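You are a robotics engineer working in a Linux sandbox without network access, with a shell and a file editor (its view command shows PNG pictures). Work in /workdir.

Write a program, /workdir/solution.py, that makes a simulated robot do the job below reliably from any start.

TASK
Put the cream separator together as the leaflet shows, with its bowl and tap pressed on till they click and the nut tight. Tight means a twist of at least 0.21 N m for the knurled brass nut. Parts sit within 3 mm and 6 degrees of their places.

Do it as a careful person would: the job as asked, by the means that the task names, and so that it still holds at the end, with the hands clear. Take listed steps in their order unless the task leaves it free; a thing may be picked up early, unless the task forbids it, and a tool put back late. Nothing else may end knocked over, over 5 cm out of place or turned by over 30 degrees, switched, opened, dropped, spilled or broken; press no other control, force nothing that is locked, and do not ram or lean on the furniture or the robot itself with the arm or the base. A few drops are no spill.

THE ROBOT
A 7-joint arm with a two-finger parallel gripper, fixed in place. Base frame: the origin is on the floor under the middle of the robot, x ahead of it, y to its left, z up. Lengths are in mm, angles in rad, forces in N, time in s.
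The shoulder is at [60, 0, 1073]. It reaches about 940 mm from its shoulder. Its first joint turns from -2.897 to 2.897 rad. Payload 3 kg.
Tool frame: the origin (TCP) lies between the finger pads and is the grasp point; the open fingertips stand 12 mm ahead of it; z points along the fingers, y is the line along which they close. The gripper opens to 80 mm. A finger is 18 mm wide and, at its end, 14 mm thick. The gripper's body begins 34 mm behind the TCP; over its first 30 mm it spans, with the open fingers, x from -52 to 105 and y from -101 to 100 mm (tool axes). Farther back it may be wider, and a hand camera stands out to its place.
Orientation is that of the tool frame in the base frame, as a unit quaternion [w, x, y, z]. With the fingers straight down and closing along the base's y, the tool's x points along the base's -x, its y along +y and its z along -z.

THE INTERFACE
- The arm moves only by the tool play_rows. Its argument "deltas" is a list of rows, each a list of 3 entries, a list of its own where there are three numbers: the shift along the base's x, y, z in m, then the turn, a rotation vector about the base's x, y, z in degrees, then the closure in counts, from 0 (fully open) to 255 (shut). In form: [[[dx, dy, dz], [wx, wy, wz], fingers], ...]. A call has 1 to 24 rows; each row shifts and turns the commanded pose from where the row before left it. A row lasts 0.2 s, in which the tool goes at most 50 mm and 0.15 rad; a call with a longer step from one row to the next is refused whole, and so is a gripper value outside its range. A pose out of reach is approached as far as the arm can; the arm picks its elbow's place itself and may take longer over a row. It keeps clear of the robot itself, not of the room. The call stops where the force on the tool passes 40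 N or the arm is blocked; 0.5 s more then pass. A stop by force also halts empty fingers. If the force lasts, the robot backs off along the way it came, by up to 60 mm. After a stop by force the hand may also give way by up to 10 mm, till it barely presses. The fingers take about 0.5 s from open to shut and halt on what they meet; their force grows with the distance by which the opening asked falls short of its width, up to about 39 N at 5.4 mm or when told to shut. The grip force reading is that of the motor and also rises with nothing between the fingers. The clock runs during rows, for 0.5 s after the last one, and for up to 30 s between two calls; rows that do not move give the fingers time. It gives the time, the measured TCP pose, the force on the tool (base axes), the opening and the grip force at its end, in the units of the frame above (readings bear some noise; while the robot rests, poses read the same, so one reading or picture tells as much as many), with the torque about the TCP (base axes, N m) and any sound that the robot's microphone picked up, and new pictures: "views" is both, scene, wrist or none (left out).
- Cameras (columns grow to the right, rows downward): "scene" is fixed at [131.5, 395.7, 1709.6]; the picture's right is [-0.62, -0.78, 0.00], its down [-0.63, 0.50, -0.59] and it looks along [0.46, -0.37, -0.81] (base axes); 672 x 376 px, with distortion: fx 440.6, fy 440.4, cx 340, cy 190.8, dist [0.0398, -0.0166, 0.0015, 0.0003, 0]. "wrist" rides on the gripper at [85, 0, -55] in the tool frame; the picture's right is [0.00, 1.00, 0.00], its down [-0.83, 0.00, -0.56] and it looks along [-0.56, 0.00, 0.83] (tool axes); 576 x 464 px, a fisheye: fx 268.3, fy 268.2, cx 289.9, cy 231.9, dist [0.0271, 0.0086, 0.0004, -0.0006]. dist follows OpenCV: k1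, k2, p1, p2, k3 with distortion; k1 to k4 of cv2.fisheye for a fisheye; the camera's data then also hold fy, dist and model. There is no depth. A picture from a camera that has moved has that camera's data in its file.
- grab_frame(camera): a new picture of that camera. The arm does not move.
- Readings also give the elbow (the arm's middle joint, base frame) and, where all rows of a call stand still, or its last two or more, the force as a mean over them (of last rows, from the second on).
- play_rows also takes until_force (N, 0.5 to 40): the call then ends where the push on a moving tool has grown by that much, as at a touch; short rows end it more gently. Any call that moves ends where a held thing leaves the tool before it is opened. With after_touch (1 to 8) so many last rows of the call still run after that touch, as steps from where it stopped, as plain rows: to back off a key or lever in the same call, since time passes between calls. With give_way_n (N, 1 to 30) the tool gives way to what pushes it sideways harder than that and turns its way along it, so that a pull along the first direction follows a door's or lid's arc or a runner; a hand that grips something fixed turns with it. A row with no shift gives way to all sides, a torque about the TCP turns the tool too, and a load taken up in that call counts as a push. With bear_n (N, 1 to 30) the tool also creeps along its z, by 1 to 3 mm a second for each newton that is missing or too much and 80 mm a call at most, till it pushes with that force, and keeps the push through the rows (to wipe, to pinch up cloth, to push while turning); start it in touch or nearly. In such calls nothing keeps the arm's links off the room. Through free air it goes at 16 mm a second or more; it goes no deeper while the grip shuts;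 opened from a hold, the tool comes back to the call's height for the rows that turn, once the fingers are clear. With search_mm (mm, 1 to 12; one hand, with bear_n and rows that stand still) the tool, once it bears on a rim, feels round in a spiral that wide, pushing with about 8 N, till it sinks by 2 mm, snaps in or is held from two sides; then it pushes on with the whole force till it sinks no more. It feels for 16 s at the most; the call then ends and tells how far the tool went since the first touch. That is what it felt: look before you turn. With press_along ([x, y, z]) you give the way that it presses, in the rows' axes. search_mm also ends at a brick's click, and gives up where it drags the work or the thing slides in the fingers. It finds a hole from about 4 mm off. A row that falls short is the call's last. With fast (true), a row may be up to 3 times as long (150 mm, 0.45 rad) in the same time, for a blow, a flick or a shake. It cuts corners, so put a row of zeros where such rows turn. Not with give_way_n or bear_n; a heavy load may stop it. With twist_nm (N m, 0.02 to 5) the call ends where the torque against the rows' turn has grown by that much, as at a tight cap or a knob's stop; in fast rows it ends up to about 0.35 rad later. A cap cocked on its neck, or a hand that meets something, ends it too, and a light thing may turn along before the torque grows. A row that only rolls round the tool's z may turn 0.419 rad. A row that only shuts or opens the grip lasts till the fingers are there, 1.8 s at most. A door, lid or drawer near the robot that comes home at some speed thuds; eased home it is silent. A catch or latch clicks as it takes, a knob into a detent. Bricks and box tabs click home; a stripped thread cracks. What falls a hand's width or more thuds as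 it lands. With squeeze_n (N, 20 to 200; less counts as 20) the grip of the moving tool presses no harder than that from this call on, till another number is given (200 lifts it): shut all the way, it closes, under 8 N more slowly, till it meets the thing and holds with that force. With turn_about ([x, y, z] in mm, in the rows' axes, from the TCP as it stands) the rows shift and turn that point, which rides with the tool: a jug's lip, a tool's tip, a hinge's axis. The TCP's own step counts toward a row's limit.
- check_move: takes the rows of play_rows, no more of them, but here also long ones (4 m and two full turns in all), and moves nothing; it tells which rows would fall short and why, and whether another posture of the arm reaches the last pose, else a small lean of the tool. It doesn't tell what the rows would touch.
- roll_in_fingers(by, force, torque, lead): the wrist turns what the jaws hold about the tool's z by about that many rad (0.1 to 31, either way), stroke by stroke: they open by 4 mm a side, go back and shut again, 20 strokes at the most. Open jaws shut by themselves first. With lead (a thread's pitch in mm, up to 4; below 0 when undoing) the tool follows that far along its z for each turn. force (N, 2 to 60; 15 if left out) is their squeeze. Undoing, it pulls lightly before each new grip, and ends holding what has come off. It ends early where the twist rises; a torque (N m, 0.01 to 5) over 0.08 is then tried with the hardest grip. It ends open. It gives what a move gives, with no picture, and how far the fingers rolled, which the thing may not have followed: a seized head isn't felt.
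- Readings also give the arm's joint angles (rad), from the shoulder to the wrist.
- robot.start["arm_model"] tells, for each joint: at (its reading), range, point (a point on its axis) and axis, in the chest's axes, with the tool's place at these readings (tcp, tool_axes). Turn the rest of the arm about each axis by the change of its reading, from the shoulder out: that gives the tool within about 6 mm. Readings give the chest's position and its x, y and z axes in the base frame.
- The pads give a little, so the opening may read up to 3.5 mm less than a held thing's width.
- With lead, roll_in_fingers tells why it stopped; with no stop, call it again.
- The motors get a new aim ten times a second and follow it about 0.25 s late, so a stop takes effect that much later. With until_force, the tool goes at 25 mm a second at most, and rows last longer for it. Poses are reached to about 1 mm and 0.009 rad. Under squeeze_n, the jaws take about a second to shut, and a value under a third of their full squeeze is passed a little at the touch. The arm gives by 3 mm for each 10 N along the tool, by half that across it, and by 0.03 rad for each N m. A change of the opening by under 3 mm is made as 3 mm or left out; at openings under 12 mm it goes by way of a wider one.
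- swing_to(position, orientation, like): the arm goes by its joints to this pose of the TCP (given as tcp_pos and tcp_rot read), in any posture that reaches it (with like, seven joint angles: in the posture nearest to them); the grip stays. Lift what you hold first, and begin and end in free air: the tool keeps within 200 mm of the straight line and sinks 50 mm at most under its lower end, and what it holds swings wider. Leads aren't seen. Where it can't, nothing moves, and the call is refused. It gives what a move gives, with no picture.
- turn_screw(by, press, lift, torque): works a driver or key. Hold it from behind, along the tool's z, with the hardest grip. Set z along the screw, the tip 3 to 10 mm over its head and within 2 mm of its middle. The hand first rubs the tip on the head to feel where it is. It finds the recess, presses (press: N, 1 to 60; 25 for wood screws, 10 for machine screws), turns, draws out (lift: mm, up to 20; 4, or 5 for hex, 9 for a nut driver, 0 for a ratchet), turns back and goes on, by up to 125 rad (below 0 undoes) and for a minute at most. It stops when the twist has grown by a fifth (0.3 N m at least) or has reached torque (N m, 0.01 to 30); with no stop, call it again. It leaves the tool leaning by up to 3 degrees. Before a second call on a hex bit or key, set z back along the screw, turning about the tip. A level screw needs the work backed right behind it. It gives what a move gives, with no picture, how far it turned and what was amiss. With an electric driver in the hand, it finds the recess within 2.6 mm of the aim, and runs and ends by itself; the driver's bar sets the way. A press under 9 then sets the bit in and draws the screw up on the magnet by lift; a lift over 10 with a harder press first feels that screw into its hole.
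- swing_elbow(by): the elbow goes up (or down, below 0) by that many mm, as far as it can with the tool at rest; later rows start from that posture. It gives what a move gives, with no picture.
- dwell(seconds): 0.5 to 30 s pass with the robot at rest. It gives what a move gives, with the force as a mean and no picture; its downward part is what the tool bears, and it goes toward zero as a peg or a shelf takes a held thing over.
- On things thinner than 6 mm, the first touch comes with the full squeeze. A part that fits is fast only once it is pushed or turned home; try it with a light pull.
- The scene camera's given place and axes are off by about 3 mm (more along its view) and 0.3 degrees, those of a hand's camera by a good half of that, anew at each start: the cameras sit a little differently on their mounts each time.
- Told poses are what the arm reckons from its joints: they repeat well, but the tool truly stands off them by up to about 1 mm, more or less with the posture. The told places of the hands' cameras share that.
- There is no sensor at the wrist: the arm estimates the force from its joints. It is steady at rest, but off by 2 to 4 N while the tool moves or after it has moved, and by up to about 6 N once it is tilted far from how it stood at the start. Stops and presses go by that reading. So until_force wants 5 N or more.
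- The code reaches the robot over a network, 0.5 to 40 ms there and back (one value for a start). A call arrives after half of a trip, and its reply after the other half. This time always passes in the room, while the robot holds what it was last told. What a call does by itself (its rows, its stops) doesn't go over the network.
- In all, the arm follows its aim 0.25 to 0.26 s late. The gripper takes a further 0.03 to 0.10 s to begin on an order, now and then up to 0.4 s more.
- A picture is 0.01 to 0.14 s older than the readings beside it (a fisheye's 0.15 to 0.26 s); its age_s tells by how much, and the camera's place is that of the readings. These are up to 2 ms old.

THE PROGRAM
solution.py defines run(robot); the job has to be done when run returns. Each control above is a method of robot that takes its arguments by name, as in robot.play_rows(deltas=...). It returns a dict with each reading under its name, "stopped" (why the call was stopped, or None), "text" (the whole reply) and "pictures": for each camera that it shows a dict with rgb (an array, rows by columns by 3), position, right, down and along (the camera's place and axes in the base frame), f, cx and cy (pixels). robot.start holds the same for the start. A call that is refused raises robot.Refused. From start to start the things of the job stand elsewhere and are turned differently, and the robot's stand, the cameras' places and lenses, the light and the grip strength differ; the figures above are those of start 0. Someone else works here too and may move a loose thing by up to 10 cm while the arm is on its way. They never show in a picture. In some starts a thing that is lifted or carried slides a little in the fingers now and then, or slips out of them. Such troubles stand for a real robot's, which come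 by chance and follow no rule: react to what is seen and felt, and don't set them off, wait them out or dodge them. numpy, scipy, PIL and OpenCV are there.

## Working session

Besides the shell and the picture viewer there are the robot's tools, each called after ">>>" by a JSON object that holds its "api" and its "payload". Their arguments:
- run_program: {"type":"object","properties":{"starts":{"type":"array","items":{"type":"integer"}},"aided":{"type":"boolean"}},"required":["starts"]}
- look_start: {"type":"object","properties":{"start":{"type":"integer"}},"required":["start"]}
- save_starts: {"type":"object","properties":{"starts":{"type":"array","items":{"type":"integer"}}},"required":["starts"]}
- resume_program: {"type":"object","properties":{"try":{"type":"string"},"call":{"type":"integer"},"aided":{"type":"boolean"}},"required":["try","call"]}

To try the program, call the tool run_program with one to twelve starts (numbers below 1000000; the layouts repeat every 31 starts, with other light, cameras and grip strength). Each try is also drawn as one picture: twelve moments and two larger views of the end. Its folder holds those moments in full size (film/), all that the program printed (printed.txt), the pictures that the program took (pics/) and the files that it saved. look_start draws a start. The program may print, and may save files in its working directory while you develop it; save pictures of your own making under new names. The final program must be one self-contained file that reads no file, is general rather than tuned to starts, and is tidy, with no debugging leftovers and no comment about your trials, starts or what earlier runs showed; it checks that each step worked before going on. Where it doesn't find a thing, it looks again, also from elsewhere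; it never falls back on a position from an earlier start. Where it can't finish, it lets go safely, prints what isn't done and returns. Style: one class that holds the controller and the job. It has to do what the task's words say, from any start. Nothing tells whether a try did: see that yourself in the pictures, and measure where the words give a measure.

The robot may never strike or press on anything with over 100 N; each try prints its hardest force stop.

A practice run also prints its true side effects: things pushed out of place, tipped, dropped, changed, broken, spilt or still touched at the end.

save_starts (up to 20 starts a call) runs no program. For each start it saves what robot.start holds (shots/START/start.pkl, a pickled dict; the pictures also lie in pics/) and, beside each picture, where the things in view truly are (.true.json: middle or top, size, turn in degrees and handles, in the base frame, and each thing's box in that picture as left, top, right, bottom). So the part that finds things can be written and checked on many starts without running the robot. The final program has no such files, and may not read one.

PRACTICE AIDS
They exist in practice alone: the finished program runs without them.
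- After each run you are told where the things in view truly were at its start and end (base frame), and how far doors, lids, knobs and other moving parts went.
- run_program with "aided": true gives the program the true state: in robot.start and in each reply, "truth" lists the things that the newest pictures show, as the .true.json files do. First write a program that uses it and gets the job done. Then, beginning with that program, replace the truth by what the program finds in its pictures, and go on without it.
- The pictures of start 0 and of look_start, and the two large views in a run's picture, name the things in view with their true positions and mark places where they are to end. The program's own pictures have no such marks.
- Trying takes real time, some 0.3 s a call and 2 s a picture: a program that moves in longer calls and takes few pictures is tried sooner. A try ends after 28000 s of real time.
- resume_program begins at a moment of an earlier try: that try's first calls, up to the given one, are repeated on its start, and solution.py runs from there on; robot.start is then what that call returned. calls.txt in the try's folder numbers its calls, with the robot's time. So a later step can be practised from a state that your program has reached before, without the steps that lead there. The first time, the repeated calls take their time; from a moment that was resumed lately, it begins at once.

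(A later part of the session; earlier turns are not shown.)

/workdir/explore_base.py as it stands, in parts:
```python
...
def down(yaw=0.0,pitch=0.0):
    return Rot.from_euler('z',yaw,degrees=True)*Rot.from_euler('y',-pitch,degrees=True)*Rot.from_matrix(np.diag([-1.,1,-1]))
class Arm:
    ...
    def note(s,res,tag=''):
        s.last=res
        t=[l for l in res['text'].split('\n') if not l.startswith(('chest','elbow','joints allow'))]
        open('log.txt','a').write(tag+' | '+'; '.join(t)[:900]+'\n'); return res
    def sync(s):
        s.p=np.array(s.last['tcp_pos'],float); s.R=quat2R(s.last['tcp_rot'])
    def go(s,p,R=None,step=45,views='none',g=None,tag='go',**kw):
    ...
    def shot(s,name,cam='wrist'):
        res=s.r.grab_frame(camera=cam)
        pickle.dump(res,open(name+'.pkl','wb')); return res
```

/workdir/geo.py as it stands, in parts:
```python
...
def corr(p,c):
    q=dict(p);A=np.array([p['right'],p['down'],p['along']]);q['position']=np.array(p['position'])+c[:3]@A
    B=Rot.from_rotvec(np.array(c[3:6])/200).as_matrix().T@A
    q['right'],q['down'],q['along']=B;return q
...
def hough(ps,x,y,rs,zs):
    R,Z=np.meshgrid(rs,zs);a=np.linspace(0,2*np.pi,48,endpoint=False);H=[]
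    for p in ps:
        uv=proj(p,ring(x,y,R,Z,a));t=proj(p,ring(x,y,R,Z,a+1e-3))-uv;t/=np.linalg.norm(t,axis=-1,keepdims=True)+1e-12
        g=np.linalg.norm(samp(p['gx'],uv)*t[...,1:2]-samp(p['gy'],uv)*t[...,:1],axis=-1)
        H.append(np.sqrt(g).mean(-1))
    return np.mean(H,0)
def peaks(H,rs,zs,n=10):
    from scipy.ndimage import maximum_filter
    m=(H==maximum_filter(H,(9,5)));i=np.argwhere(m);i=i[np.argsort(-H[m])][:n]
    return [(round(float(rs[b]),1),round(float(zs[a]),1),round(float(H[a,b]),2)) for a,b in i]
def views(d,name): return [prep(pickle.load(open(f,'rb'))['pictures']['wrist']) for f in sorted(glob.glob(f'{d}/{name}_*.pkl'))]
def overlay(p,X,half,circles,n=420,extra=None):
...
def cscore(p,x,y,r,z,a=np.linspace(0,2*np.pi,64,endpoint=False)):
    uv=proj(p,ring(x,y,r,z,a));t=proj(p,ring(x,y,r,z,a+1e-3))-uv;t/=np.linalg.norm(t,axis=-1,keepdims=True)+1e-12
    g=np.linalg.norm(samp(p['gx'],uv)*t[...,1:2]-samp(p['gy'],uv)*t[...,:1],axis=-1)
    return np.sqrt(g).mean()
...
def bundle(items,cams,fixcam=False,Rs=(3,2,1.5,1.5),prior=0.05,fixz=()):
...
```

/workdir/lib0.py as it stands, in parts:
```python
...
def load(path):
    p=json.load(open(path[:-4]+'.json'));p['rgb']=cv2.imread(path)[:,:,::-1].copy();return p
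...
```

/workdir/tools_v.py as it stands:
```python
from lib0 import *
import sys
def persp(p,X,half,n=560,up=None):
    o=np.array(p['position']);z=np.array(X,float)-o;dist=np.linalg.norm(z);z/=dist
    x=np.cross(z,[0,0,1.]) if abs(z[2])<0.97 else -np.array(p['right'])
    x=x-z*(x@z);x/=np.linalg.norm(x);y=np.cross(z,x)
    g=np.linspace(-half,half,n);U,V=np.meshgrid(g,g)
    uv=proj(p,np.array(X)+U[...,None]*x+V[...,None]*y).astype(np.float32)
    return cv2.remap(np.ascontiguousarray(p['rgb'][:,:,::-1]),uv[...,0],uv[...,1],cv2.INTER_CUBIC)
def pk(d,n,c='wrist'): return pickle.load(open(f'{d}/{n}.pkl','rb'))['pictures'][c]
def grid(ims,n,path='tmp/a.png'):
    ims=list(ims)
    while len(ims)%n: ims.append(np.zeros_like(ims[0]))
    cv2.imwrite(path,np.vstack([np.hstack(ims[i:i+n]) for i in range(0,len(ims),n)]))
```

View /workdir/tmp/a.png

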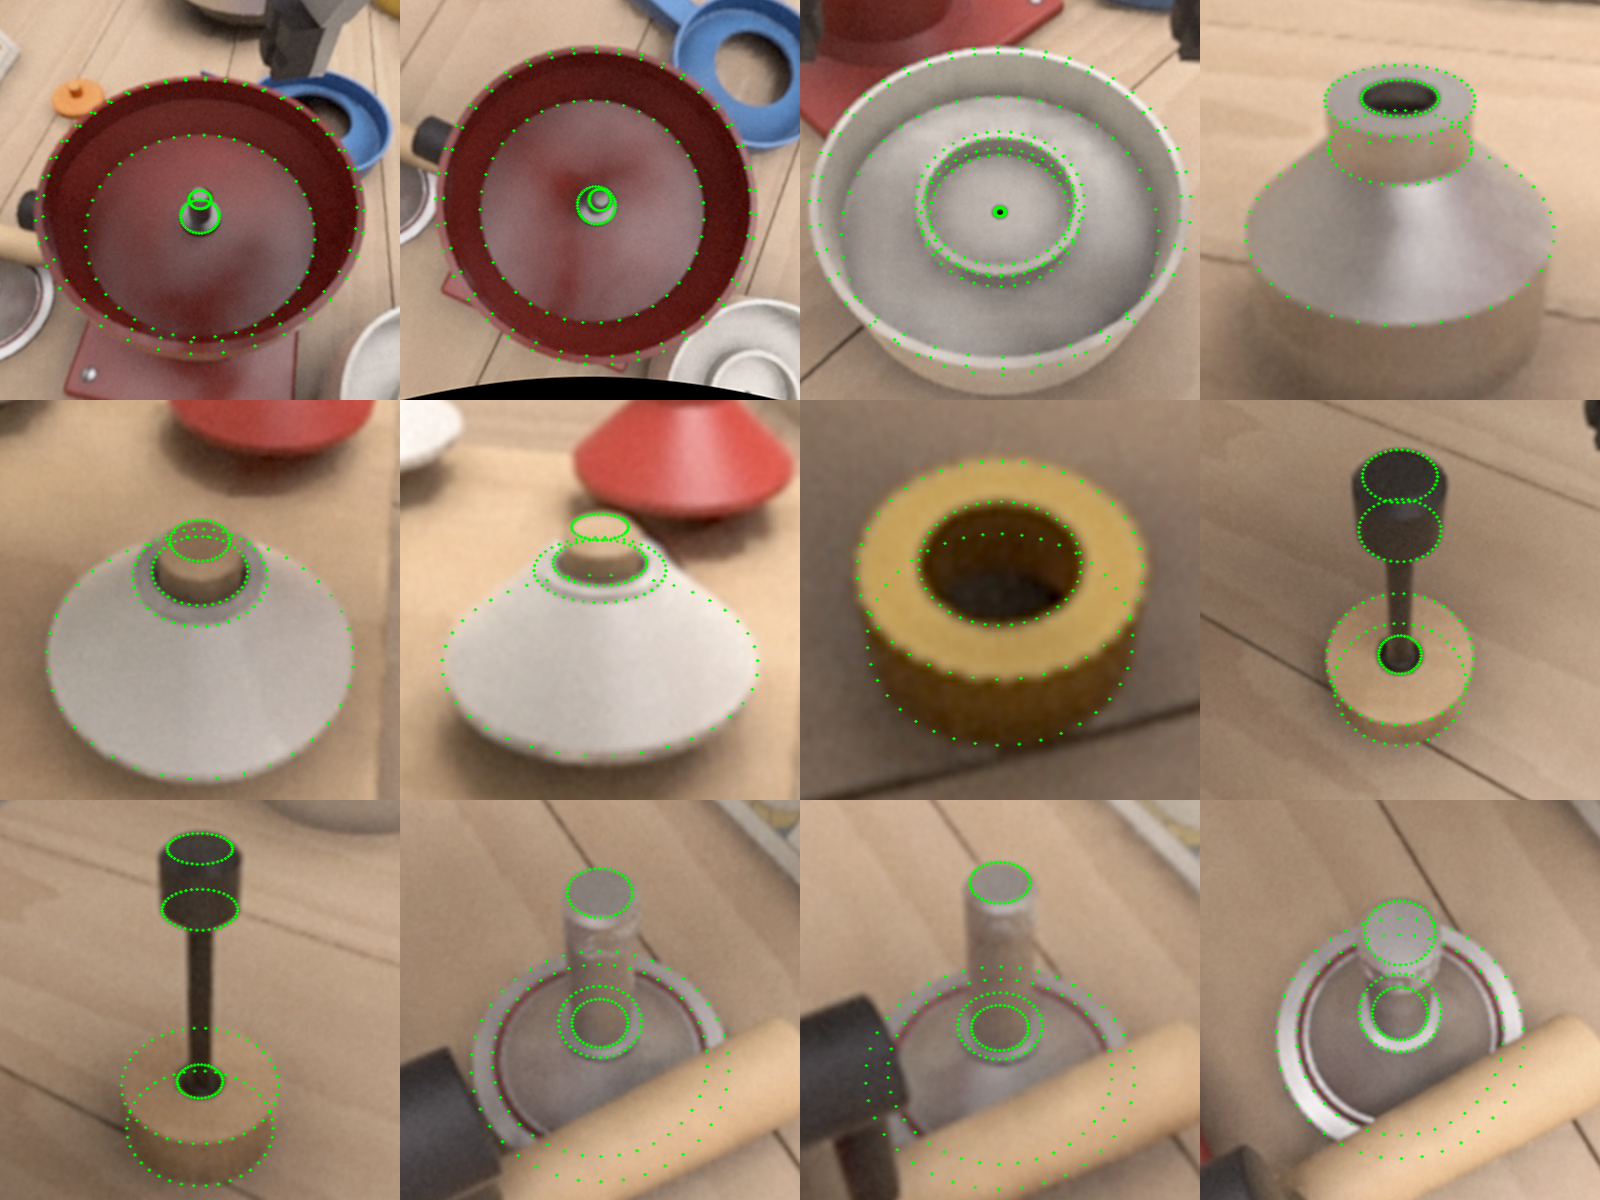

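```bash
cd /workdir; cat > cal19.py <<'E'
from geo import *
from scipy.optimize import minimize
d='runs/004_start19'
V={n:views(d,n) for n in ['sep','blue','yellow','tank','float','red','cham']}
M={'sep':(500,300,[(60,867),(57,867),(49.5,839.3),(8.3,842)]),'cham':(287,277,[(60,786),(57,786),(26,772.4),(29,772.4)]),'red':(373,509,[(29,770)])}
def f(c): return -np.mean([cscore(corr(p,c),x,y,r,z) for n,(x,y,cs) in M.items() for p in V[n] for r,z in cs])
best=sorted((f(np.array([a,b,c,0,0,0])),a,b,c) for a in np.arange(-4,4.1,1.) for b in np.arange(-4,4.1,1) for c in np.arange(-4,4.1,2))
r=minimize(f,np.r_[best[0][1:],0,0,0],method='Powell',options=dict(xtol=.02,ftol=1e-4));print(r.x,r.fun)
cams={19:r.x}
def I(n,xy,cs): return dict(views=V[n],cam=19,xy=xy,circles=[(c[0],c[1]+740,*c[2:]) for c in cs])
items={'sep':I('sep',(500,300),[(60,127),(57,127,'far'),(49.5,99.3,'far'),(8.3,102.2,'near')]),
'cham':I('cham',(287,277),[(60,46),(57,46),(26,32.4,'far'),(29,32.4,'near'),(2,22)])}
for n,xy,r,z in [('blue',(313.5,145.5),60,766),('yellow',(321,-77),60,766),('tank',(509,-70),98,831),('float',(481,95),24,750),('red',(373,509),29,770)]:
    b=max((np.mean([cscore(corr(p,cams[19]),xy[0]+a,xy[1]+b,r,z) for p in V[n]]),xy[0]+a,xy[1]+b) for a in np.arange(-3,3.1,.5) for b in np.arange(-3,3.1,.5))
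    rs=np.arange(3,r+3,.4);zs=np.arange(738,z+35 if n in('red','float') else z+4,.5)
    print(n,b[1:],peaks(hough([corr(p,cams[19]) for p in V[n]],b[1],b[2],rs,zs),rs,zs,8))
bundle(items,cams,fixz=[('cham',0)]);np.save('tmp/cal19.npy',cams[19])
E
python3 cal19.py
```

```text
[-0.75689705 -0.97813345  0.89704061  0.06856262 -0.59886567 -0.99884948] -0.24190415121454373
blue (np.float64(310.5), np.float64(148.5)) [(57.0, 768.5, 0.36), (59.4, 765.5, 0.35), (53.4, 769.5, 0.34), (59.4, 748.0, 0.34), (60.6, 742.5, 0.33), (58.6, 758.5, 0.31), (55.8, 757.5, 0.31), (62.2, 749.5, 0.3)]
yellow (np.float64(321.0), np.float64(-75.0)) [(15.8, 763.5, 0.42), (59.4, 766.5, 0.38), (62.2, 762.5, 0.37), (54.6, 759.0, 0.36), (21.0, 764.5, 0.35), (57.0, 755.0, 0.35), (56.2, 750.5, 0.34), (53.4, 767.5, 0.33)]
tank (np.float64(509.5), np.float64(-67.0)) [(6.6, 746.0, 0.56), (6.2, 758.5, 0.55), (5.0, 784.0, 0.42), (3.0, 819.5, 0.4), (3.0, 780.0, 0.38), (3.0, 826.0, 0.37), (97.4, 831.0, 0.35), (57.4, 742.5, 0.34)]
float (np.float64(481.5), np.float64(95.0)) [(5.8, 744.5, 0.52), (22.2, 745.0, 0.52), (4.6, 757.0, 0.48), (25.0, 740.0, 0.48), (6.2, 756.5, 0.45), (23.0, 739.5, 0.43), (20.6, 756.5, 0.35), (3.8, 780.0, 0.35)]
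red (np.float64(373.0), np.float64(509.0)) [(8.6, 796.0, 0.7), (7.0, 793.0, 0.65), (8.6, 791.0, 0.65), (6.6, 798.5, 0.64), (5.4, 794.5, 0.63), (29.8, 767.0, 0.58), (4.6, 803.5, 0.56), (9.4, 771.0, 0.55)]
cam 19 [-0.81 -0.39 -0.11 -0.06  0.79 -0.13]
sep [499.6 301.2]  (59.2,129.7|0.39,0.18) (55.7,132.3|0.33,0.22) (49.2,102.3|0.39,0.21) (8.8,107.0|0.35,0.12)
cham [287.2 277.7]  (59.9,46.0|0.13,0.45) (57.2,45.8|0.17,0.37) (25.8,32.8|0.17,0.34) (29.0,32.8|0.17,0.49) (2.5,22.0|0.17,0.37)
```

```bash
cd /workdir; cat explore_base.py > solution.py; cat >> solution.py <<'E'
def run(robot):
    a=Arm(robot)
    def views(name,x,y,top,yaws,offs):
        k=0
        for yaw in yaws:
            R=down(yaw); u=np.array([np.cos(np.radians(yaw)),np.sin(np.radians(yaw))])
            a.go([a.p[0],a.p[1],max(a.p[2],930)])
            a.go([x,y,max(930,top+60)],R)
            for o,h in offs:
                a.go([x+o*u[0],y+o*u[1],top+h],R); a.go(a.p); a.shot(f'{name}_{k}'); k+=1
        a.go([a.p[0],a.p[1],max(a.p[2],960)])
    a.go([200,450,1000],down(60))
    views('red',221,499,800,[30,100],((0,22),(-70,22),(50,30)))
    views('float',694,403,780,[-40,60],((0,5),(-30,30),(30,30)))
    views('blue',546,256,790,[-30,-100],((0,60),(-40,95),(40,60)))
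    views('yellow',591,48,790,[-30,40],((0,40),(-90,10),(40,60)))
    views('tank',751,168,831,[0,70],((0,60),(-70,40),(20,120)))
    for i,(p,yaw) in enumerate([((470,60,775),60),((400,120,775),20),((520,-90,775),60),((640,-40,790),60)]):
        a.go([p[0],p[1],900],down(yaw)); a.go(p); a.go(p); a.shot(f'low_{i}'); a.go([p[0],p[1],900])
    a.go([560,250,1050],down(45))
    for i,(p,yaw) in enumerate([((560,490,1000),45),((560,490,1000),-30),((500,430,1050),120),((330,750,1120),60),((720,30,1050),0),((680,50,1050),30)]):
        a.go(p,down(yaw)); a.go(p); a.shot(f'far_{i}')
E
```

```text
(no output)
```

>>> {"api": "run_program", "payload": {"starts": [8]}}

```text
start 8: the program ran to its end; ended at 139 s after 155 calls; force stops 0; side effects: none; picture: runs/006_start8/film.png
truly, at the start (base frame, mm): white cone disc middle [26.0, 563.0, 779.0], turned -45.0 degrees; white cone disc middle [91.0, 498.0, 779.0], turned -45.0 degrees; white cone disc middle [157.0, 433.0, 779.0], turned -45.0 degrees; white cone disc middle [91.0, 628.0, 779.0], turned -45.0 degrees; white cone disc middle [156.0, 564.0, 779.0], turned -45.0 degrees; red top disc middle [221.0, 499.0, 784.0], turned -45.0 degrees; separator bowl hood middle [351.0, 556.0, 769.0], turned 68.0 degrees; blue skim milk spout middle [571.0, 269.0, 753.0], turned 118.0 degrees; yellow cream spout middle [613.0, 21.0, 753.0], turned -141.0 degrees; white float chamber middle [346.0, 351.0, 763.0], turned -26.0 degrees; orange float middle [694.0, 403.0, 751.0], turned 79.0 degrees; separator milk tank middle [751.0, 168.0, 785.0], turned -134.0 degrees; separator bowl base middle [548.0, 525.0, 777.0], turned 51.0 degrees; knurled brass nut middle [293.0, 643.0, 746.0],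 turned -24.0 degrees; black milk tap middle [209.0, 731.0, 794.0], turned -42.0 degrees; disc holder middle [124.0, 531.0, 768.0], turned -45.0 degrees
truly, at the end (base frame, mm): white cone disc middle [157.0, 433.0, 779.0], turned -45.0 degrees; red top disc middle [221.0, 499.0, 784.0], turned -45.0 degrees; separator bowl hood middle [351.0, 556.0, 769.0], turned 68.0 degrees; blue skim milk spout middle [571.0, 269.0, 753.0], turned 118.0 degrees; yellow cream spout middle [613.0, 21.0, 753.0], turned -141.0 degrees; white float chamber middle [346.0, 351.0, 763.0], turned -26.0 degrees; orange float middle [694.0, 403.0, 751.0], turned 79.0 degrees; separator milk tank middle [751.0, 168.0, 785.0], turned -134.0 degrees; separator bowl base middle [548.0, 525.0, 777.0], turned 51.0 degrees; knurled brass nut middle [293.0, 643.0, 746.0], turned -24.0 degrees
truly, parts that move: cream separator crank turns from 0 (shut) to 360 (open) degrees: 0 at the start, 0 to 0 on the way, 0 at the end
```

```bash
cd /workdir; cat > cal8d.py <<'E'
from geo import *
d='runs/006_start8';cams={8:np.load('tmp/cal8.npy')}
V={n:views(d,n) for n in ['blue','yellow','tank','float','red']}
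for n,xy,r,z in [('blue',(545.8,255.6),60,766),('yellow',(591,48.2),60,766),('tank',(751,168),98,831),('float',(694,403),24,749),('red',(221,499),29,770)]:
    Q=[corr(p,cams[8]) for p in V[n]]
    b=max((np.mean([cscore(p,xy[0]+a,xy[1]+b,r,z) for p in Q]),xy[0]+a,xy[1]+b) for a in np.arange(-3,3.1,.5) for b in np.arange(-3,3.1,.5))
    rs=np.arange(3,r+3,.4);zs=np.arange(738,z+35 if n in('red','float') else z+4,.5)
    print(n,np.round(b[1:],1),[(r,z-740,s) for r,z,s in peaks(hough(Q,b[1],b[2],rs,zs),rs,zs,10)])
ims=[overlay(corr(pk(d,n),cams[8]),X,h,[],420) for n,X,h in [('yellow_1',(600,35,753),95),('yellow_4',(600,35,753),95),('low_0',(600,35,753),95),('low_1',(555,260,753),95),('low_2',(600,35,753),95),('low_3',(751,168,785),120),('blue_1',(555,260,753),95),('float_1',(694,403,750),32)]]
grid(ims,4)
E
python3 cal8d.py
```

```text
blue [546.3 258.6] [(57.0, 29.0, 0.47), (55.0, 16.5, 0.42), (28.2, 28.5, 0.41), (51.4, 16.5, 0.37), (48.6, 23.0, 0.33), (50.6, 0.0, 0.31), (50.2, 10.0, 0.3), (55.0, -2.0, 0.29), (44.6, -2.0, 0.27), (42.2, 7.5, 0.27)]
yellow [594.   48.2] [(13.4, 20.5, 0.29), (13.4, 6.5, 0.28), (19.0, 10.5, 0.25), (7.8, 28.0, 0.24), (21.0, 5.5, 0.24), (24.2, 1.0, 0.23), (5.0, 29.0, 0.23), (32.2, 20.5, 0.21), (23.8, 14.0, 0.21), (3.0, -0.5, 0.2)]
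tank [750. 167.] [(3.0, 16.5, 0.53), (7.4, 27.5, 0.52), (92.6, 93.5, 0.44), (9.8, 25.0, 0.43), (57.0, 13.5, 0.41), (97.4, 90.5, 0.38), (9.8, 9.0, 0.38), (6.2, 6.0, 0.34), (90.2, 37.5, 0.34), (87.0, 40.5, 0.33)]
float [694.5 403. ] [(5.4, 9.5, 0.47), (23.8, 8.0, 0.4), (5.8, 20.0, 0.35), (3.0, 2.0, 0.32), (3.0, 16.5, 0.29), (3.0, 12.0, 0.29), (18.2, -1.0, 0.23), (12.6, 18.5, 0.22), (3.0, 27.0, 0.21), (12.2, 27.0, 0.21)]
red [222.5 499. ] [(5.4, 57.0, 0.65), (8.2, 58.5, 0.64), (3.0, 63.5, 0.48), (29.0, 30.5, 0.43), (11.4, 58.5, 0.43), (11.8, 49.0, 0.36), (10.6, 52.5, 0.36), (10.2, 47.5, 0.33), (16.2, 54.0, 0.27), (28.6, 17.5, 0.24)]
```

View /workdir/tmp/a.png

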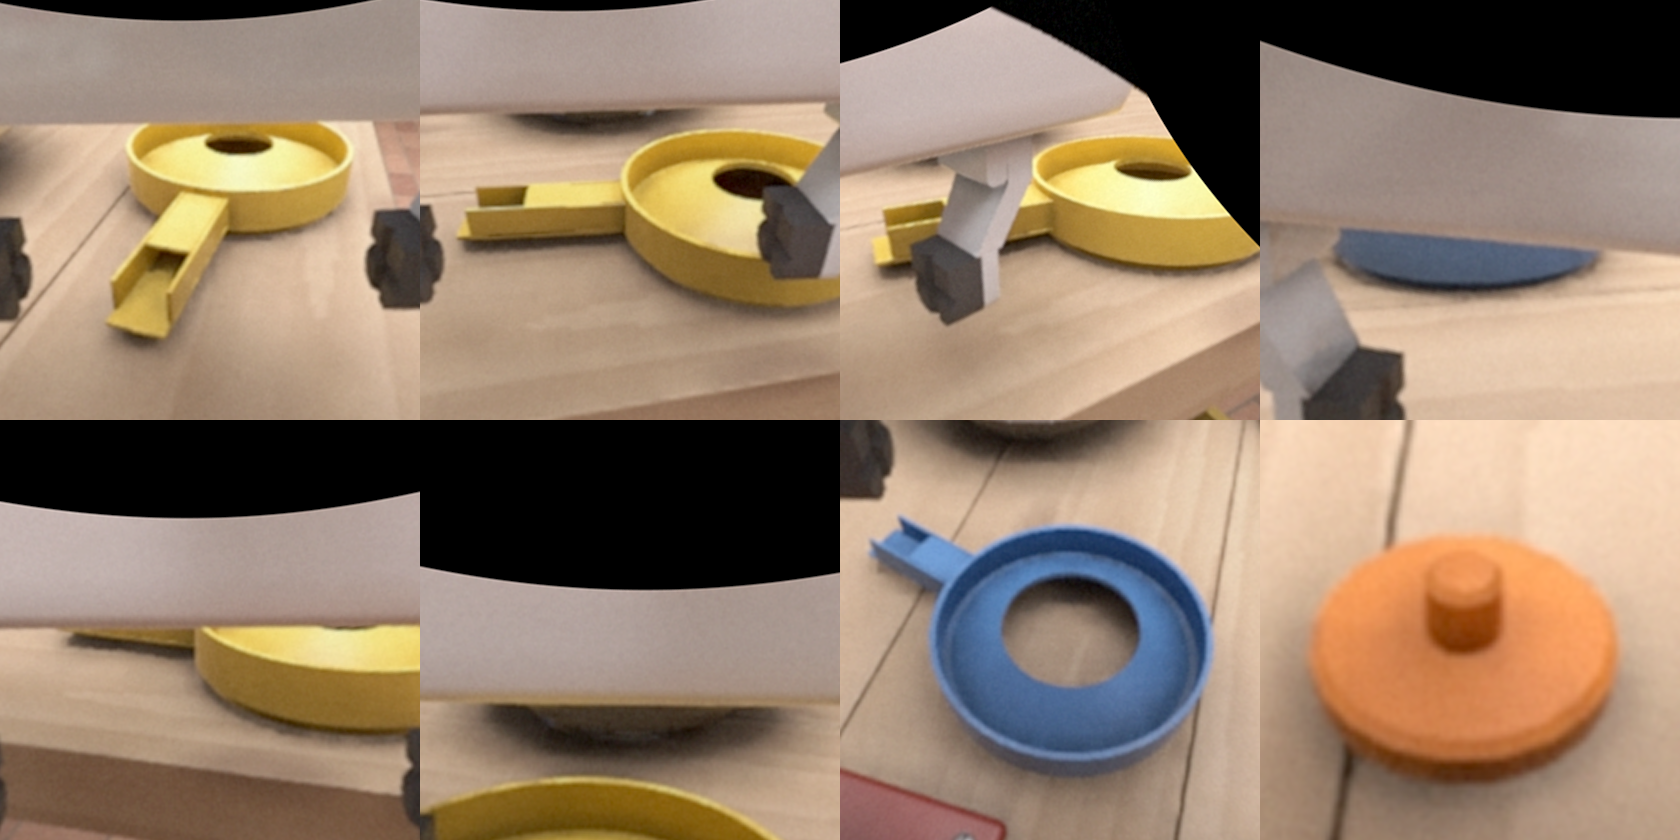

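```bash
cd /workdir; cat > cal8d.py <<'E'
from geo import *
d='runs/006_start8';cams={8:np.load('tmp/cal8.npy')}
V={n:views(d,n) for n in ['blue','yellow','tank','float','red']}
XY={}
for n,xy,r,z in [('blue',(545.8,255.6),60,766),('yellow',(635,-6),60,766)]:
    Q=[corr(p,cams[8]) for p in V[n]]
    b=max((np.mean([cscore(p,xy[0]+a,xy[1]+b,r,z) for p in Q]),xy[0]+a,xy[1]+b) for a in np.arange(-6,6.1,1) for b in np.arange(-6,6.1,1));XY[n]=b[1:]
    rs=np.arange(10,r+3,.4);zs=np.arange(738,z+6,.5)
    print(n,np.round(b[1:],1),[(r,z-740,s) for r,z,s in peaks(hough(Q,b[1],b[2],rs,zs),rs,zs,8)])
def I(n,xy,cs): return dict(views=V[n],cam=8,xy=xy,circles=[(c[0],c[1]+740,*c[2:]) for c in cs])
V['yellow']=[V['yellow'][i] for i in (0,2,3,5)]
items={'blue':I('blue',XY['blue'],[(60,26),(57,26),(29,26),(56,12,'far'),(52,12,'far')]),
'yellow':I('yellow',XY['yellow'],[(60,26),(57,26),(17,23),(56,12,'far')]),
'tank':I('tank',(750,167),[(98,91),(94,91),(57,13,'far'),(7.4,27),(10,27),(10,12,'near'),(90,40,'far')]),
'float':I('float',(694.5,403),[(24,8,'wide'),(5.5,21.5,'far'),(6,10,'near'),(23.5,1,'near')]),
'red':I('red',(222.3,499),[(29,30.5,'wide'),(8.3,59),(11.5,59),(11.6,49,'near'),(5.2,57)])}
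bundle(items,cams,fixcam=True)
ims=[]
for n,h,zc,ks in [('blue',75,755,(0,2)),('yellow',75,755,(0,1)),('tank',120,790,(0,1)),('float',30,750,(0,)),('red',38,785,(0,))]:
    it=items[n]
    for k in ks: ims.append(overlay(corr(it['views'][k],cams[8]),(*it['xy'],zc),h,[(*it['xy'],c[0],c[1]) for c in it['circles']],400))
grid(ims,4)
E
python3 cal8d.py
```

```text
blue [545.8 258.6] [(55.2, 31.5, 0.48), (57.2, 29.0, 0.47), (54.8, 16.5, 0.42), (28.0, 29.0, 0.4), (57.6, 13.0, 0.39), (51.6, 19.0, 0.39), (53.2, 24.5, 0.36), (50.0, 1.0, 0.32)]
yellow [637.  -7.] [(18.0, 24.5, 0.7), (57.2, 25.0, 0.53), (14.0, 29.5, 0.42), (60.0, 6.5, 0.42), (56.8, 9.5, 0.41), (55.6, 11.0, 0.41), (11.6, 14.0, 0.32), (50.0, 17.0, 0.31)]
cam 8 [ 2.71  2.67 -2.52 -0.15 -0.23 -0.2 ]
blue [545.8 256.2]  (58.8,24.5|0.38,0.77) (58.4,24.9|0.41,0.77) (28.9,24.9|0.55,0.71) (56.3,11.8|0.44,0.89) (52.0,12.2|0.53,0.49)
yellow [636.5  -7.1]  (59.7,25.8|0.25,0.54) (56.8,25.7|0.19,0.94) (17.9,23.6|0.46,0.92) (56.2,10.6|0.23,1.00)
tank [751.9 167.8]  (99.7,89.6|0.55,0.50) (94.0,91.7|0.28,0.93) (57.8,10.7|0.29,0.83) (8.2,26.4|0.28,0.90) (8.3,26.2|0.33,0.90) (11.8,9.9|0.23,0.95) (88.4,37.9|0.26,1.00)
float [695.2 403.1]  (23.8,7.2|0.25,0.93) (6.3,19.6|0.30,0.75) (5.6,9.5|0.34,0.99) (23.7,1.8|0.24,0.99)
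red [222.4 498.7]  (28.9,30.2|0.34,0.88) (8.3,58.5|0.30,0.95) (11.5,58.5|0.28,0.75) (11.4,48.6|0.25,0.76) (5.2,57.1|0.37,0.92)
```

View /workdir/tmp/a.png

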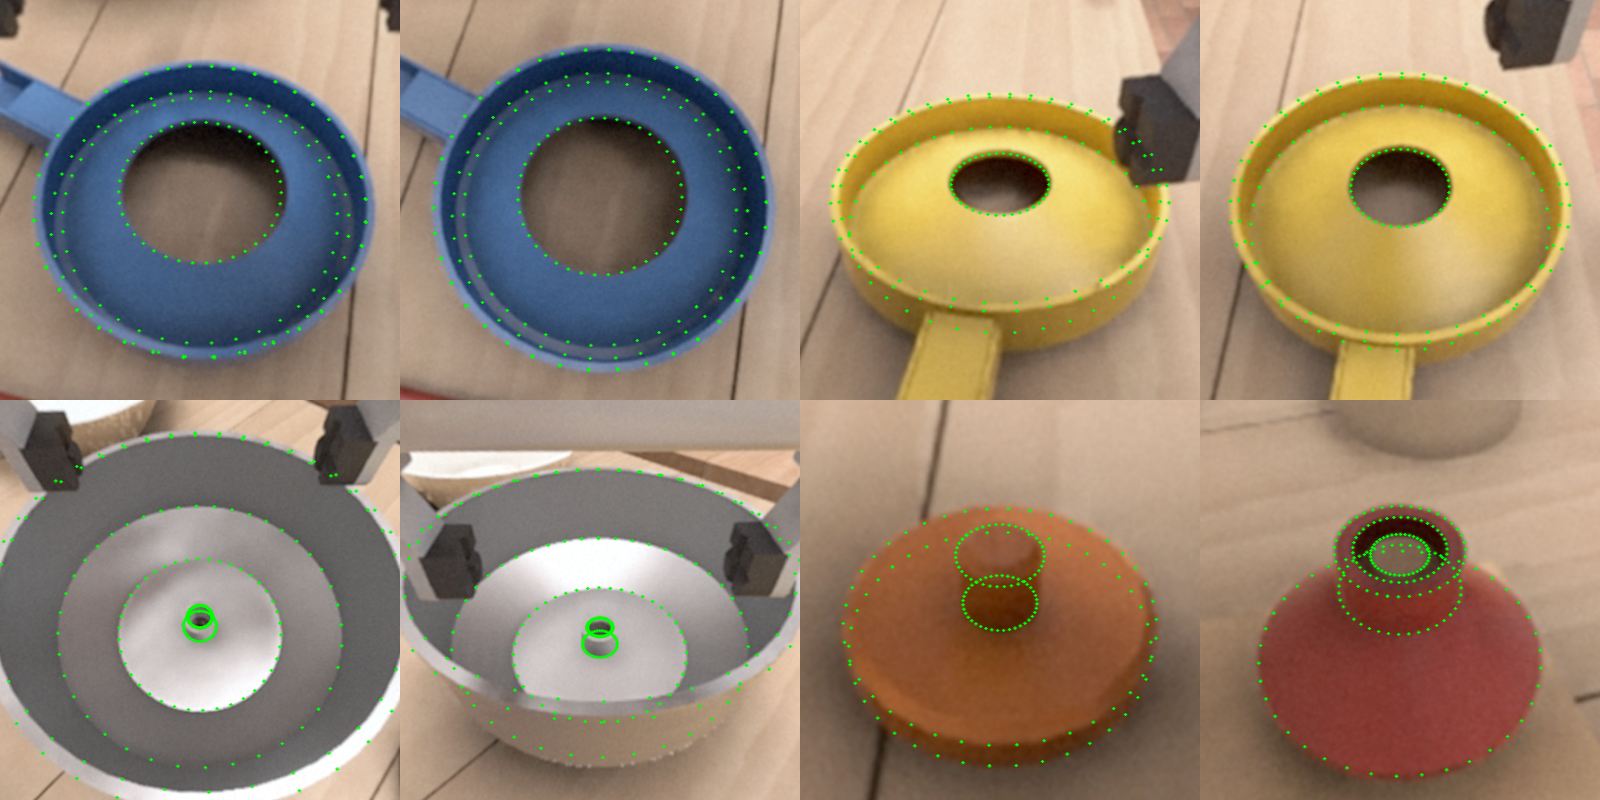

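```bash
cd /workdir; cat >> explore_base.py <<'E'
    def yaw(s):
        x=s.R.apply([-1,0,0]); return np.degrees(np.arctan2(x[1],x[0]))
    def turn(s,p,y0,y1):
        n=int(np.ceil(abs(y1-y0)/150)) or 1; p0=s.p.copy()
        for i in range(1,n+1): s.go(p0+(np.array(p)-p0)*i/n,down(y0+(y1-y0)*i/n))
    def fine(s,p,R=None,n=2):
        R=s.R if R is None else R; p=np.array(p,float)
        s.go(p,R); s.go(p,R)
        for _ in range(n):
            e=p-np.array(s.last['tcp_pos'])
            if np.linalg.norm(e[:2])<0.25: break
            s.go(s.p+e*[1,1,0],tag='fix')
    def dz(s,d,**kw): return s.go(s.p+[0,0,d],**kw)
    def grip(s,mm,**kw): return s.go(s.p,g=int(round(255*(1-mm/80))),tag='grip',**kw)
E
cat explore_base.py > solution.py; cat >> solution.py <<'E'
S=np.array([481.7,410.1])
def run(robot):
    a=Arm(robot)
    a.turn([400,450,1000],0,120); a.turn([549.3,523.8,960],120,239); a.grip(36)
    a.fine([549.3,523.8,835]); a.shot('base_pre'); a.dz(-35); a.grip(0); a.go(a.p); a.shot('base_g')
    a.go(a.p+[-16,16,8]); a.go([545,540,950]); a.turn([*S,950],239,45)
    a.fine([*S,925]); a.shot('base_h')
    a.dz(-30,step=2,until_force=6,tag='touch'); a.shot('base_t')
    for i in range(3): a.dz(-2.5,step=1.25,tag='press')
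    a.shot('base_p')
    a.sync(); a.grip(40); a.dz(45); a.go(a.p); a.shot('base_done')
    for i,(x,y) in enumerate([(157.5,433.4),(92.2,498.4)]):
        a.go([x,y,950],down(45),g=0); a.fine([x,y,812]); a.shot(f'd{i}_pre')
        a.dz(-36); a.grip(0,squeeze_n=20); a.go(a.p); a.shot(f'd{i}_g')
        a.dz(40); a.go([x,y,950]); a.go([*S,950]); a.fine([*S,928]); a.shot(f'd{i}_h')
        a.dz(-42,step=4,until_force=6,tag='touch'); a.shot(f'd{i}_t')
        a.grip(70); a.go(a.p); a.shot(f'd{i}_r'); a.go([*S,950])
E
```

```text
(no output)
```

>>> {"api": "run_program", "payload": {"starts": [8], "aided": true}}

```text
start 8: the program ran to its end; ended at 77 s after 77 calls; force stops 0; side effects: none; picture: runs/007_start8/film.png
truly, at the start (base frame, mm): white cone disc middle [26.0, 563.0, 779.0], turned -45.0 degrees; white cone disc middle [91.0, 498.0, 779.0], turned -45.0 degrees; white cone disc middle [157.0, 433.0, 779.0], turned -45.0 degrees; white cone disc middle [91.0, 628.0, 779.0], turned -45.0 degrees; white cone disc middle [156.0, 564.0, 779.0], turned -45.0 degrees; red top disc middle [221.0, 499.0, 784.0], turned -45.0 degrees; separator bowl hood middle [351.0, 556.0, 769.0], turned 68.0 degrees; blue skim milk spout middle [571.0, 269.0, 753.0], turned 118.0 degrees; yellow cream spout middle [613.0, 21.0, 753.0], turned -141.0 degrees; white float chamber middle [346.0, 351.0, 763.0], turned -26.0 degrees; orange float middle [694.0, 403.0, 751.0], turned 79.0 degrees; separator milk tank middle [751.0, 168.0, 785.0], turned -134.0 degrees; separator bowl base middle [548.0, 525.0, 777.0], turned 51.0 degrees; knurled brass nut middle [293.0, 643.0, 746.0], turned -24.0 degrees; black milk tap middle [209.0,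 731.0, 794.0], turned -42.0 degrees; disc holder middle [124.0, 531.0, 768.0], turned -45.0 degrees
truly, at the end (base frame, mm): white cone disc middle [26.0, 563.0, 779.0], turned -45.0 degrees; white cone disc middle [481.0, 410.0, 866.0], turned -44.0 degrees; white cone disc middle [481.0, 410.0, 862.0], turned -38.0 degrees; white cone disc middle [91.0, 628.0, 779.0], turned -45.0 degrees; white cone disc middle [156.0, 564.0, 779.0], turned -45.0 degrees; red top disc middle [221.0, 499.0, 784.0], turned -45.0 degrees; separator bowl hood middle [351.0, 556.0, 769.0], turned 68.0 degrees; blue skim milk spout middle [571.0, 269.0, 753.0], turned 118.0 degrees; yellow cream spout middle [613.0, 21.0, 753.0], turned -141.0 degrees; white float chamber middle [346.0, 351.0, 763.0], turned -26.0 degrees; orange float middle [694.0, 403.0, 751.0], turned 79.0 degrees; separator milk tank middle [751.0, 168.0, 785.0], turned -134.0 degrees; separator bowl base middle [481.0, 410.0, 882.0], turned -143.0 degrees; knurled brass nut middle [293.0, 643.0, 746.0], turned -24.0 degrees; black milk tap middle [209.0, 731.0, 794.0], turned -42.0 degrees; cream separator crank middle [560.0, 489.0, 777.0], turned to 0.0 degrees (shut 0.0, open 360.0)
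truly, parts that move: cream separator crank turns from 0 (shut) to 360 (open) degrees: 0 at the start, 0 to 0 on the way, 0 at the end
```

```bash
cd /workdir; cat > lg.py <<'E'
import sys,re
for l in open(sys.argv[1]):
    if len(sys.argv)>2 and not re.search(sys.argv[2],l): continue
    l=re.sub(r'joint angles: \[[^\]]*\];? ?|time_s: |tcp_pos: |contact_|gripper_|ft_|tcp_rot: \[[^\]]*\]; |mean force: \[[^\]]*\]; ','',l.strip())
    print(l[:420])
E
python3 lg.py $(ls -d runs/*start8 | tail -1)/log.txt 'grip .*\||touch|press|fix|stop|sound'
```

```text
grip [549.3 523.8 960. ] | 8.0; [549.0, 523.5, 960.2]; force: [0.2, -0.6, 1.6]; torque: [0.04, -0.06, 0.08]; width: 36.0; grip_force: 0.0; 
fix [549.7 524.2 835. ] | 10.7; [550.0, 523.9, 835.1]; force: [-0.5, -0.9, 0.0]; torque: [0.02, -0.25, -0.03]; width: 36.0; grip_force: 0.0; 
fix [549.  524.1 835. ] | 11.4; [549.0, 523.6, 835.3]; force: [-0.3, -0.9, 0.6]; torque: [0.01, -0.19, 0.03]; width: 36.0; grip_force: 0.1; 
grip [549.  524.1 800. ] | 13.1; [549.1, 523.7, 799.8]; force: [-0.8, -0.5, 0.0]; torque: [0.07, -0.15, 0.01]; width: 15.5; grip_force: 38.3; 
fix [480.3 410.5 925. ] | 24.2; [481.3, 410.0, 925.1]; force: [-0.9, -1.2, -0.4]; torque: [0.12, -0.02, 0.06]; width: 15.5; grip_force: 38.1; 
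fix [480.7 410.6 925. ] | 24.9; [481.3, 410.0, 925.2]; force: [-0.8, -1.4, -0.3]; torque: [0.13, -0.02, 0.05]; width: 15.5; grip_force: 37.9; 
touch [480.7 410.6 895. ] | 28.1; [481.5, 410.3, 905.0]; force: [-1.6, -0.5, -0.1]; torque: [0.0, 0.06, -0.05]; width: 15.5; grip_force: 38.2; stopped in row 13: the force on the tool changed by as much as was asked; the commanded pose now lies on the row's line, as far along as the tool got
press [481.5 410.3 902.5] | 29.1; [481.5, 410.4, 904.9]; force: [-2.4, -0.9, 3.8]; torque: [-0.04, 0.05, -0.05]; width: 15.5; grip_force: 38.1; 
press [481.5 410.3 900. ] | 30.0; [481.6, 410.5, 904.8]; force: [-3.3, -1.9, 8.0]; torque: [-0.07, 0.09, -0.04]; width: 15.5; grip_force: 37.9; 
press [481.5 410.3 897.5] | 30.9; [481.7, 410.5, 904.7]; force: [-5.1, -3.5, 14.7]; torque: [-0.12, 0.16, -0.05]; width: 15.5; grip_force: 38.0; 
grip [481.7 410.5 904.7] | 32.8; [481.6, 410.4, 905.0]; force: [1.1, 0.0, -0.1]; torque: [0.03, 0.21, -0.05]; width: 39.6; grip_force: 0.0; 
grip [157.5 433.4 776. ] | 40.8; [157.4, 433.3, 768.5]; force: [-0.3, -0.3, 0.9]; torque: [0.02, 0.05, 0.05]; width: 57.1; grip_force: 17.8; 
fix [482.2 410.2 928. ] | 48.2; [482.0, 410.4, 920.5]; force: [-0.3, -0.9, 0.4]; torque: [0.14, -0.07, 0.04]; width: 56.8; grip_force: 18.9; 
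fix [481.9 409.9 928. ] | 48.9; [481.9, 410.4, 920.6]; force: [-0.1, -0.8, 0.3]; torque: [0.14, -0.05, 0.04]; width: 56.8; grip_force: 18.3; 
touch [481.9 409.9 886. ] | 51.7; [482.3, 409.9, 884.8]; force: [-0.3, -0.3, 2.3]; torque: [0.05, -0.01, 0.07]; width: 56.8; grip_force: 18.7; stopped in row 11: the force on the tool changed by as much as was asked; the commanded pose now lies on the row's line, as far along as the tool got
grip [482.3 409.9 884.8] | 52.7; [482.3, 409.8, 884.9]; force: [-0.1, -0.1, 1.0]; torque: [0.05, 0.01, 0.07]; width: 69.6; grip_force: 0.0; 
fix [ 93.1 498.9 812. ] | 59.4; [92.3, 498.8, 811.8]; force: [-0.4, -1.8, 1.8]; torque: [0.09, -0.11, 0.01]; width: 79.9; grip_force: 0.0; 
fix [ 93.  498.5 812. ] | 60.1; [92.3, 498.8, 811.9]; force: [-0.4, -1.8, 1.8]; torque: [0.1, -0.12, 0.01]; width: 79.9; grip_force: 0.1; 
grip [ 93.  498.5 776. ] | 62.6; [92.2, 498.3, 775.7]; force: [-0.1, -0.7, 1.1]; torque: [0.0, -0.21, -0.02]; width: 57.1; grip_force: 17.9; 
fix [482.4 409.8 928. ] | 71.1; [482.2, 410.5, 927.6]; force: [0.2, 0.2, 1.0]; torque: [-0.11, 0.0, -0.04]; width: 57.1; grip_force: 18.4; 
fix [481.9 409.4 928. ] | 71.8; [481.3, 409.3, 927.7]; force: [0.1, -0.3, 1.1]; torque: [-0.03, 0.01, 0.1]; width: 57.1; grip_force: 18.5; 
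touch [481.9 409.4 886. ] | 74.6; [481.9, 409.9, 885.9]; force: [-0.3, -1.0, 1.5]; torque: [0.05, 0.0, -0.05]; width: 57.1; grip_force: 18.4; 
grip [481.9 409.4 886. ] | 75.5; [481.9, 409.9, 886.0]; force: [-0.3, -1.1, 1.7]; torque: [0.08, -0.01, -0.05]; width: 70.0; grip_force: 0.0; 
```

```bash
cd /workdir; awk '$2>27.5 && $2<33' runs/007_start8/calls.txt; python3 - <<'E'
s=open('/workdir/explore_base.py').read()
s=s.replace("""            s.go(s.p+e*[1,1,0],tag='fix')""","""            s.go(s.p+e,tag='fix')""").replace("if np.linalg.norm(e[:2])<0.25: break","if np.linalg.norm(e)<0.5: break")
open('/workdir/explore_base.py','w').write(s)
E
cat explore_base.py > solution.py; cat >> solution.py <<'E'
S=np.array([481.7,410.1])
def run(robot):
    a=Arm(robot); a.g=255; a.p[2]=897.5; a.R=down(45)
    for i in range(4):
        r=a.dz(-2,step=1,tag='press')
        if 'click' in r['text']: break
    a.shot('base_p')
    a.go([*S,a.last['tcp_pos'][2]],tag='relax'); a.grip(40); a.dz(45); a.go(a.p); a.shot('base_done')
    for i,(x,y) in enumerate([(157.5,433.4),(92.2,498.4),(26.8,563.4),(91.8,628.3),(157,564),(222.4,498.7)]):
        a.go([x,y,950],down(45),g=0); a.go([x,y,812]); a.fine([x,y,777],n=1)
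        a.grip(0,squeeze_n=20)
        a.dz(40); a.go([x,y,950]); a.go([*S,950]); a.fine([*S,928])
        a.dz(-44,step=4,until_force=6,tag='touch')
        a.grip(70); a.go([*S,950]); 
    a.go(a.p); a.shot('discs_done')
    x,y=352.1,555.8
    a.go([x,y,950],g=60); a.go([x,y,830]); a.fine([x,y,795],n=1); a.grip(0,squeeze_n=200); a.go(a.p); a.shot('hood_g')
    a.go([x,y,990]); a.go([*S,990]); a.fine([*S,980]); a.shot('hood_h')
    a.dz(-50,step=10,until_force=6,tag='touch');a.dz(-35,step=3,until_force=6,tag='touch'); a.shot('hood_t'); a.grip(50); a.go([*S,960]); a.go(a.p); a.shot('hood_done')
    x,y=294,642.9
    a.go([x,y,950],g=90); a.go([x,y,790]); a.fine([x,y,753.5],n=1); a.grip(0); a.go(a.p); a.shot('nut_g')
    a.go([x,y,960]); a.go([*S,960]); a.fine([*S,940]); a.shot('nut_h')
    a.dz(-25,step=2,until_force=6,tag='touch'); a.shot('nut_t')
    a.note(robot.roll_in_fingers(by=6.28,force=20,torque=0.3,lead=1.5),'roll'); a.shot('nut_r')
E
```

```text
22 28.1 s play_rows
23 28.1 s grab_frame
24 29.1 s play_rows
25 30.0 s play_rows
26 30.9 s play_rows
27 30.9 s grab_frame
28 32.8 s play_rows
```

>>> {"api": "resume_program", "payload": {"try": "runs/007_start8", "call": 26, "aided": true}}

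```text
start 8: the program ran to its end; ended at 215 s after 143 calls; force stops 0; side effects: none; picture: runs/008_start8/film.png
truly, at the start (base frame, mm): white cone disc middle [26.0, 563.0, 779.0], turned -45.0 degrees; white cone disc middle [91.0, 498.0, 779.0], turned -45.0 degrees; white cone disc middle [157.0, 433.0, 779.0], turned -45.0 degrees; white cone disc middle [91.0, 628.0, 779.0], turned -45.0 degrees; white cone disc middle [156.0, 564.0, 779.0], turned -45.0 degrees; red top disc middle [221.0, 499.0, 784.0], turned -45.0 degrees; separator bowl hood middle [351.0, 556.0, 769.0], turned 68.0 degrees; blue skim milk spout middle [571.0, 269.0, 753.0], turned 118.0 degrees; yellow cream spout middle [613.0, 21.0, 753.0], turned -141.0 degrees; white float chamber middle [346.0, 351.0, 763.0], turned -26.0 degrees; orange float middle [694.0, 403.0, 751.0], turned 79.0 degrees; separator milk tank middle [751.0, 168.0, 785.0], turned -134.0 degrees; separator bowl base middle [548.0, 525.0, 777.0], turned 51.0 degrees; knurled brass nut middle [293.0, 643.0, 746.0], turned -24.0 degrees; black milk tap middle [209.0, 731.0, 794.0], turned -42.0 degrees; disc holder middle [124.0, 531.0, 768.0], turned -45.0 degrees
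truly, at the end (base frame, mm): separator bowl hood middle [481.0, 410.0, 878.0], turned 70.0 degrees; blue skim milk spout middle [571.0, 269.0, 753.0], turned 118.0 degrees; yellow cream spout middle [613.0, 21.0, 753.0], turned -141.0 degrees; white float chamber middle [346.0, 351.0, 763.0], turned -26.0 degrees; orange float middle [694.0, 403.0, 751.0], turned 79.0 degrees; separator milk tank middle [751.0, 168.0, 785.0], turned -134.0 degrees; separator bowl base middle [481.0, 410.0, 881.0], turned -143.0 degrees; knurled brass nut middle [481.0, 410.0, 920.0], turned -19.0 degrees; black milk tap middle [209.0, 731.0, 794.0], turned -42.0 degrees; cream separator crank middle [560.0, 489.0, 777.0], turned to 0.0 degrees (shut 0.0, open 360.0); cream separator leaflet middle [705.0, 637.0, 873.0], turned -43.0 degrees; disc holder middle [124.0, 531.0, 768.0], turned -45.0 degrees
truly, parts that move: cream separator crank turns from 0 (shut) to 360 (open) degrees: 0 at the start, 0 to 0 on the way, 0 at the end
```

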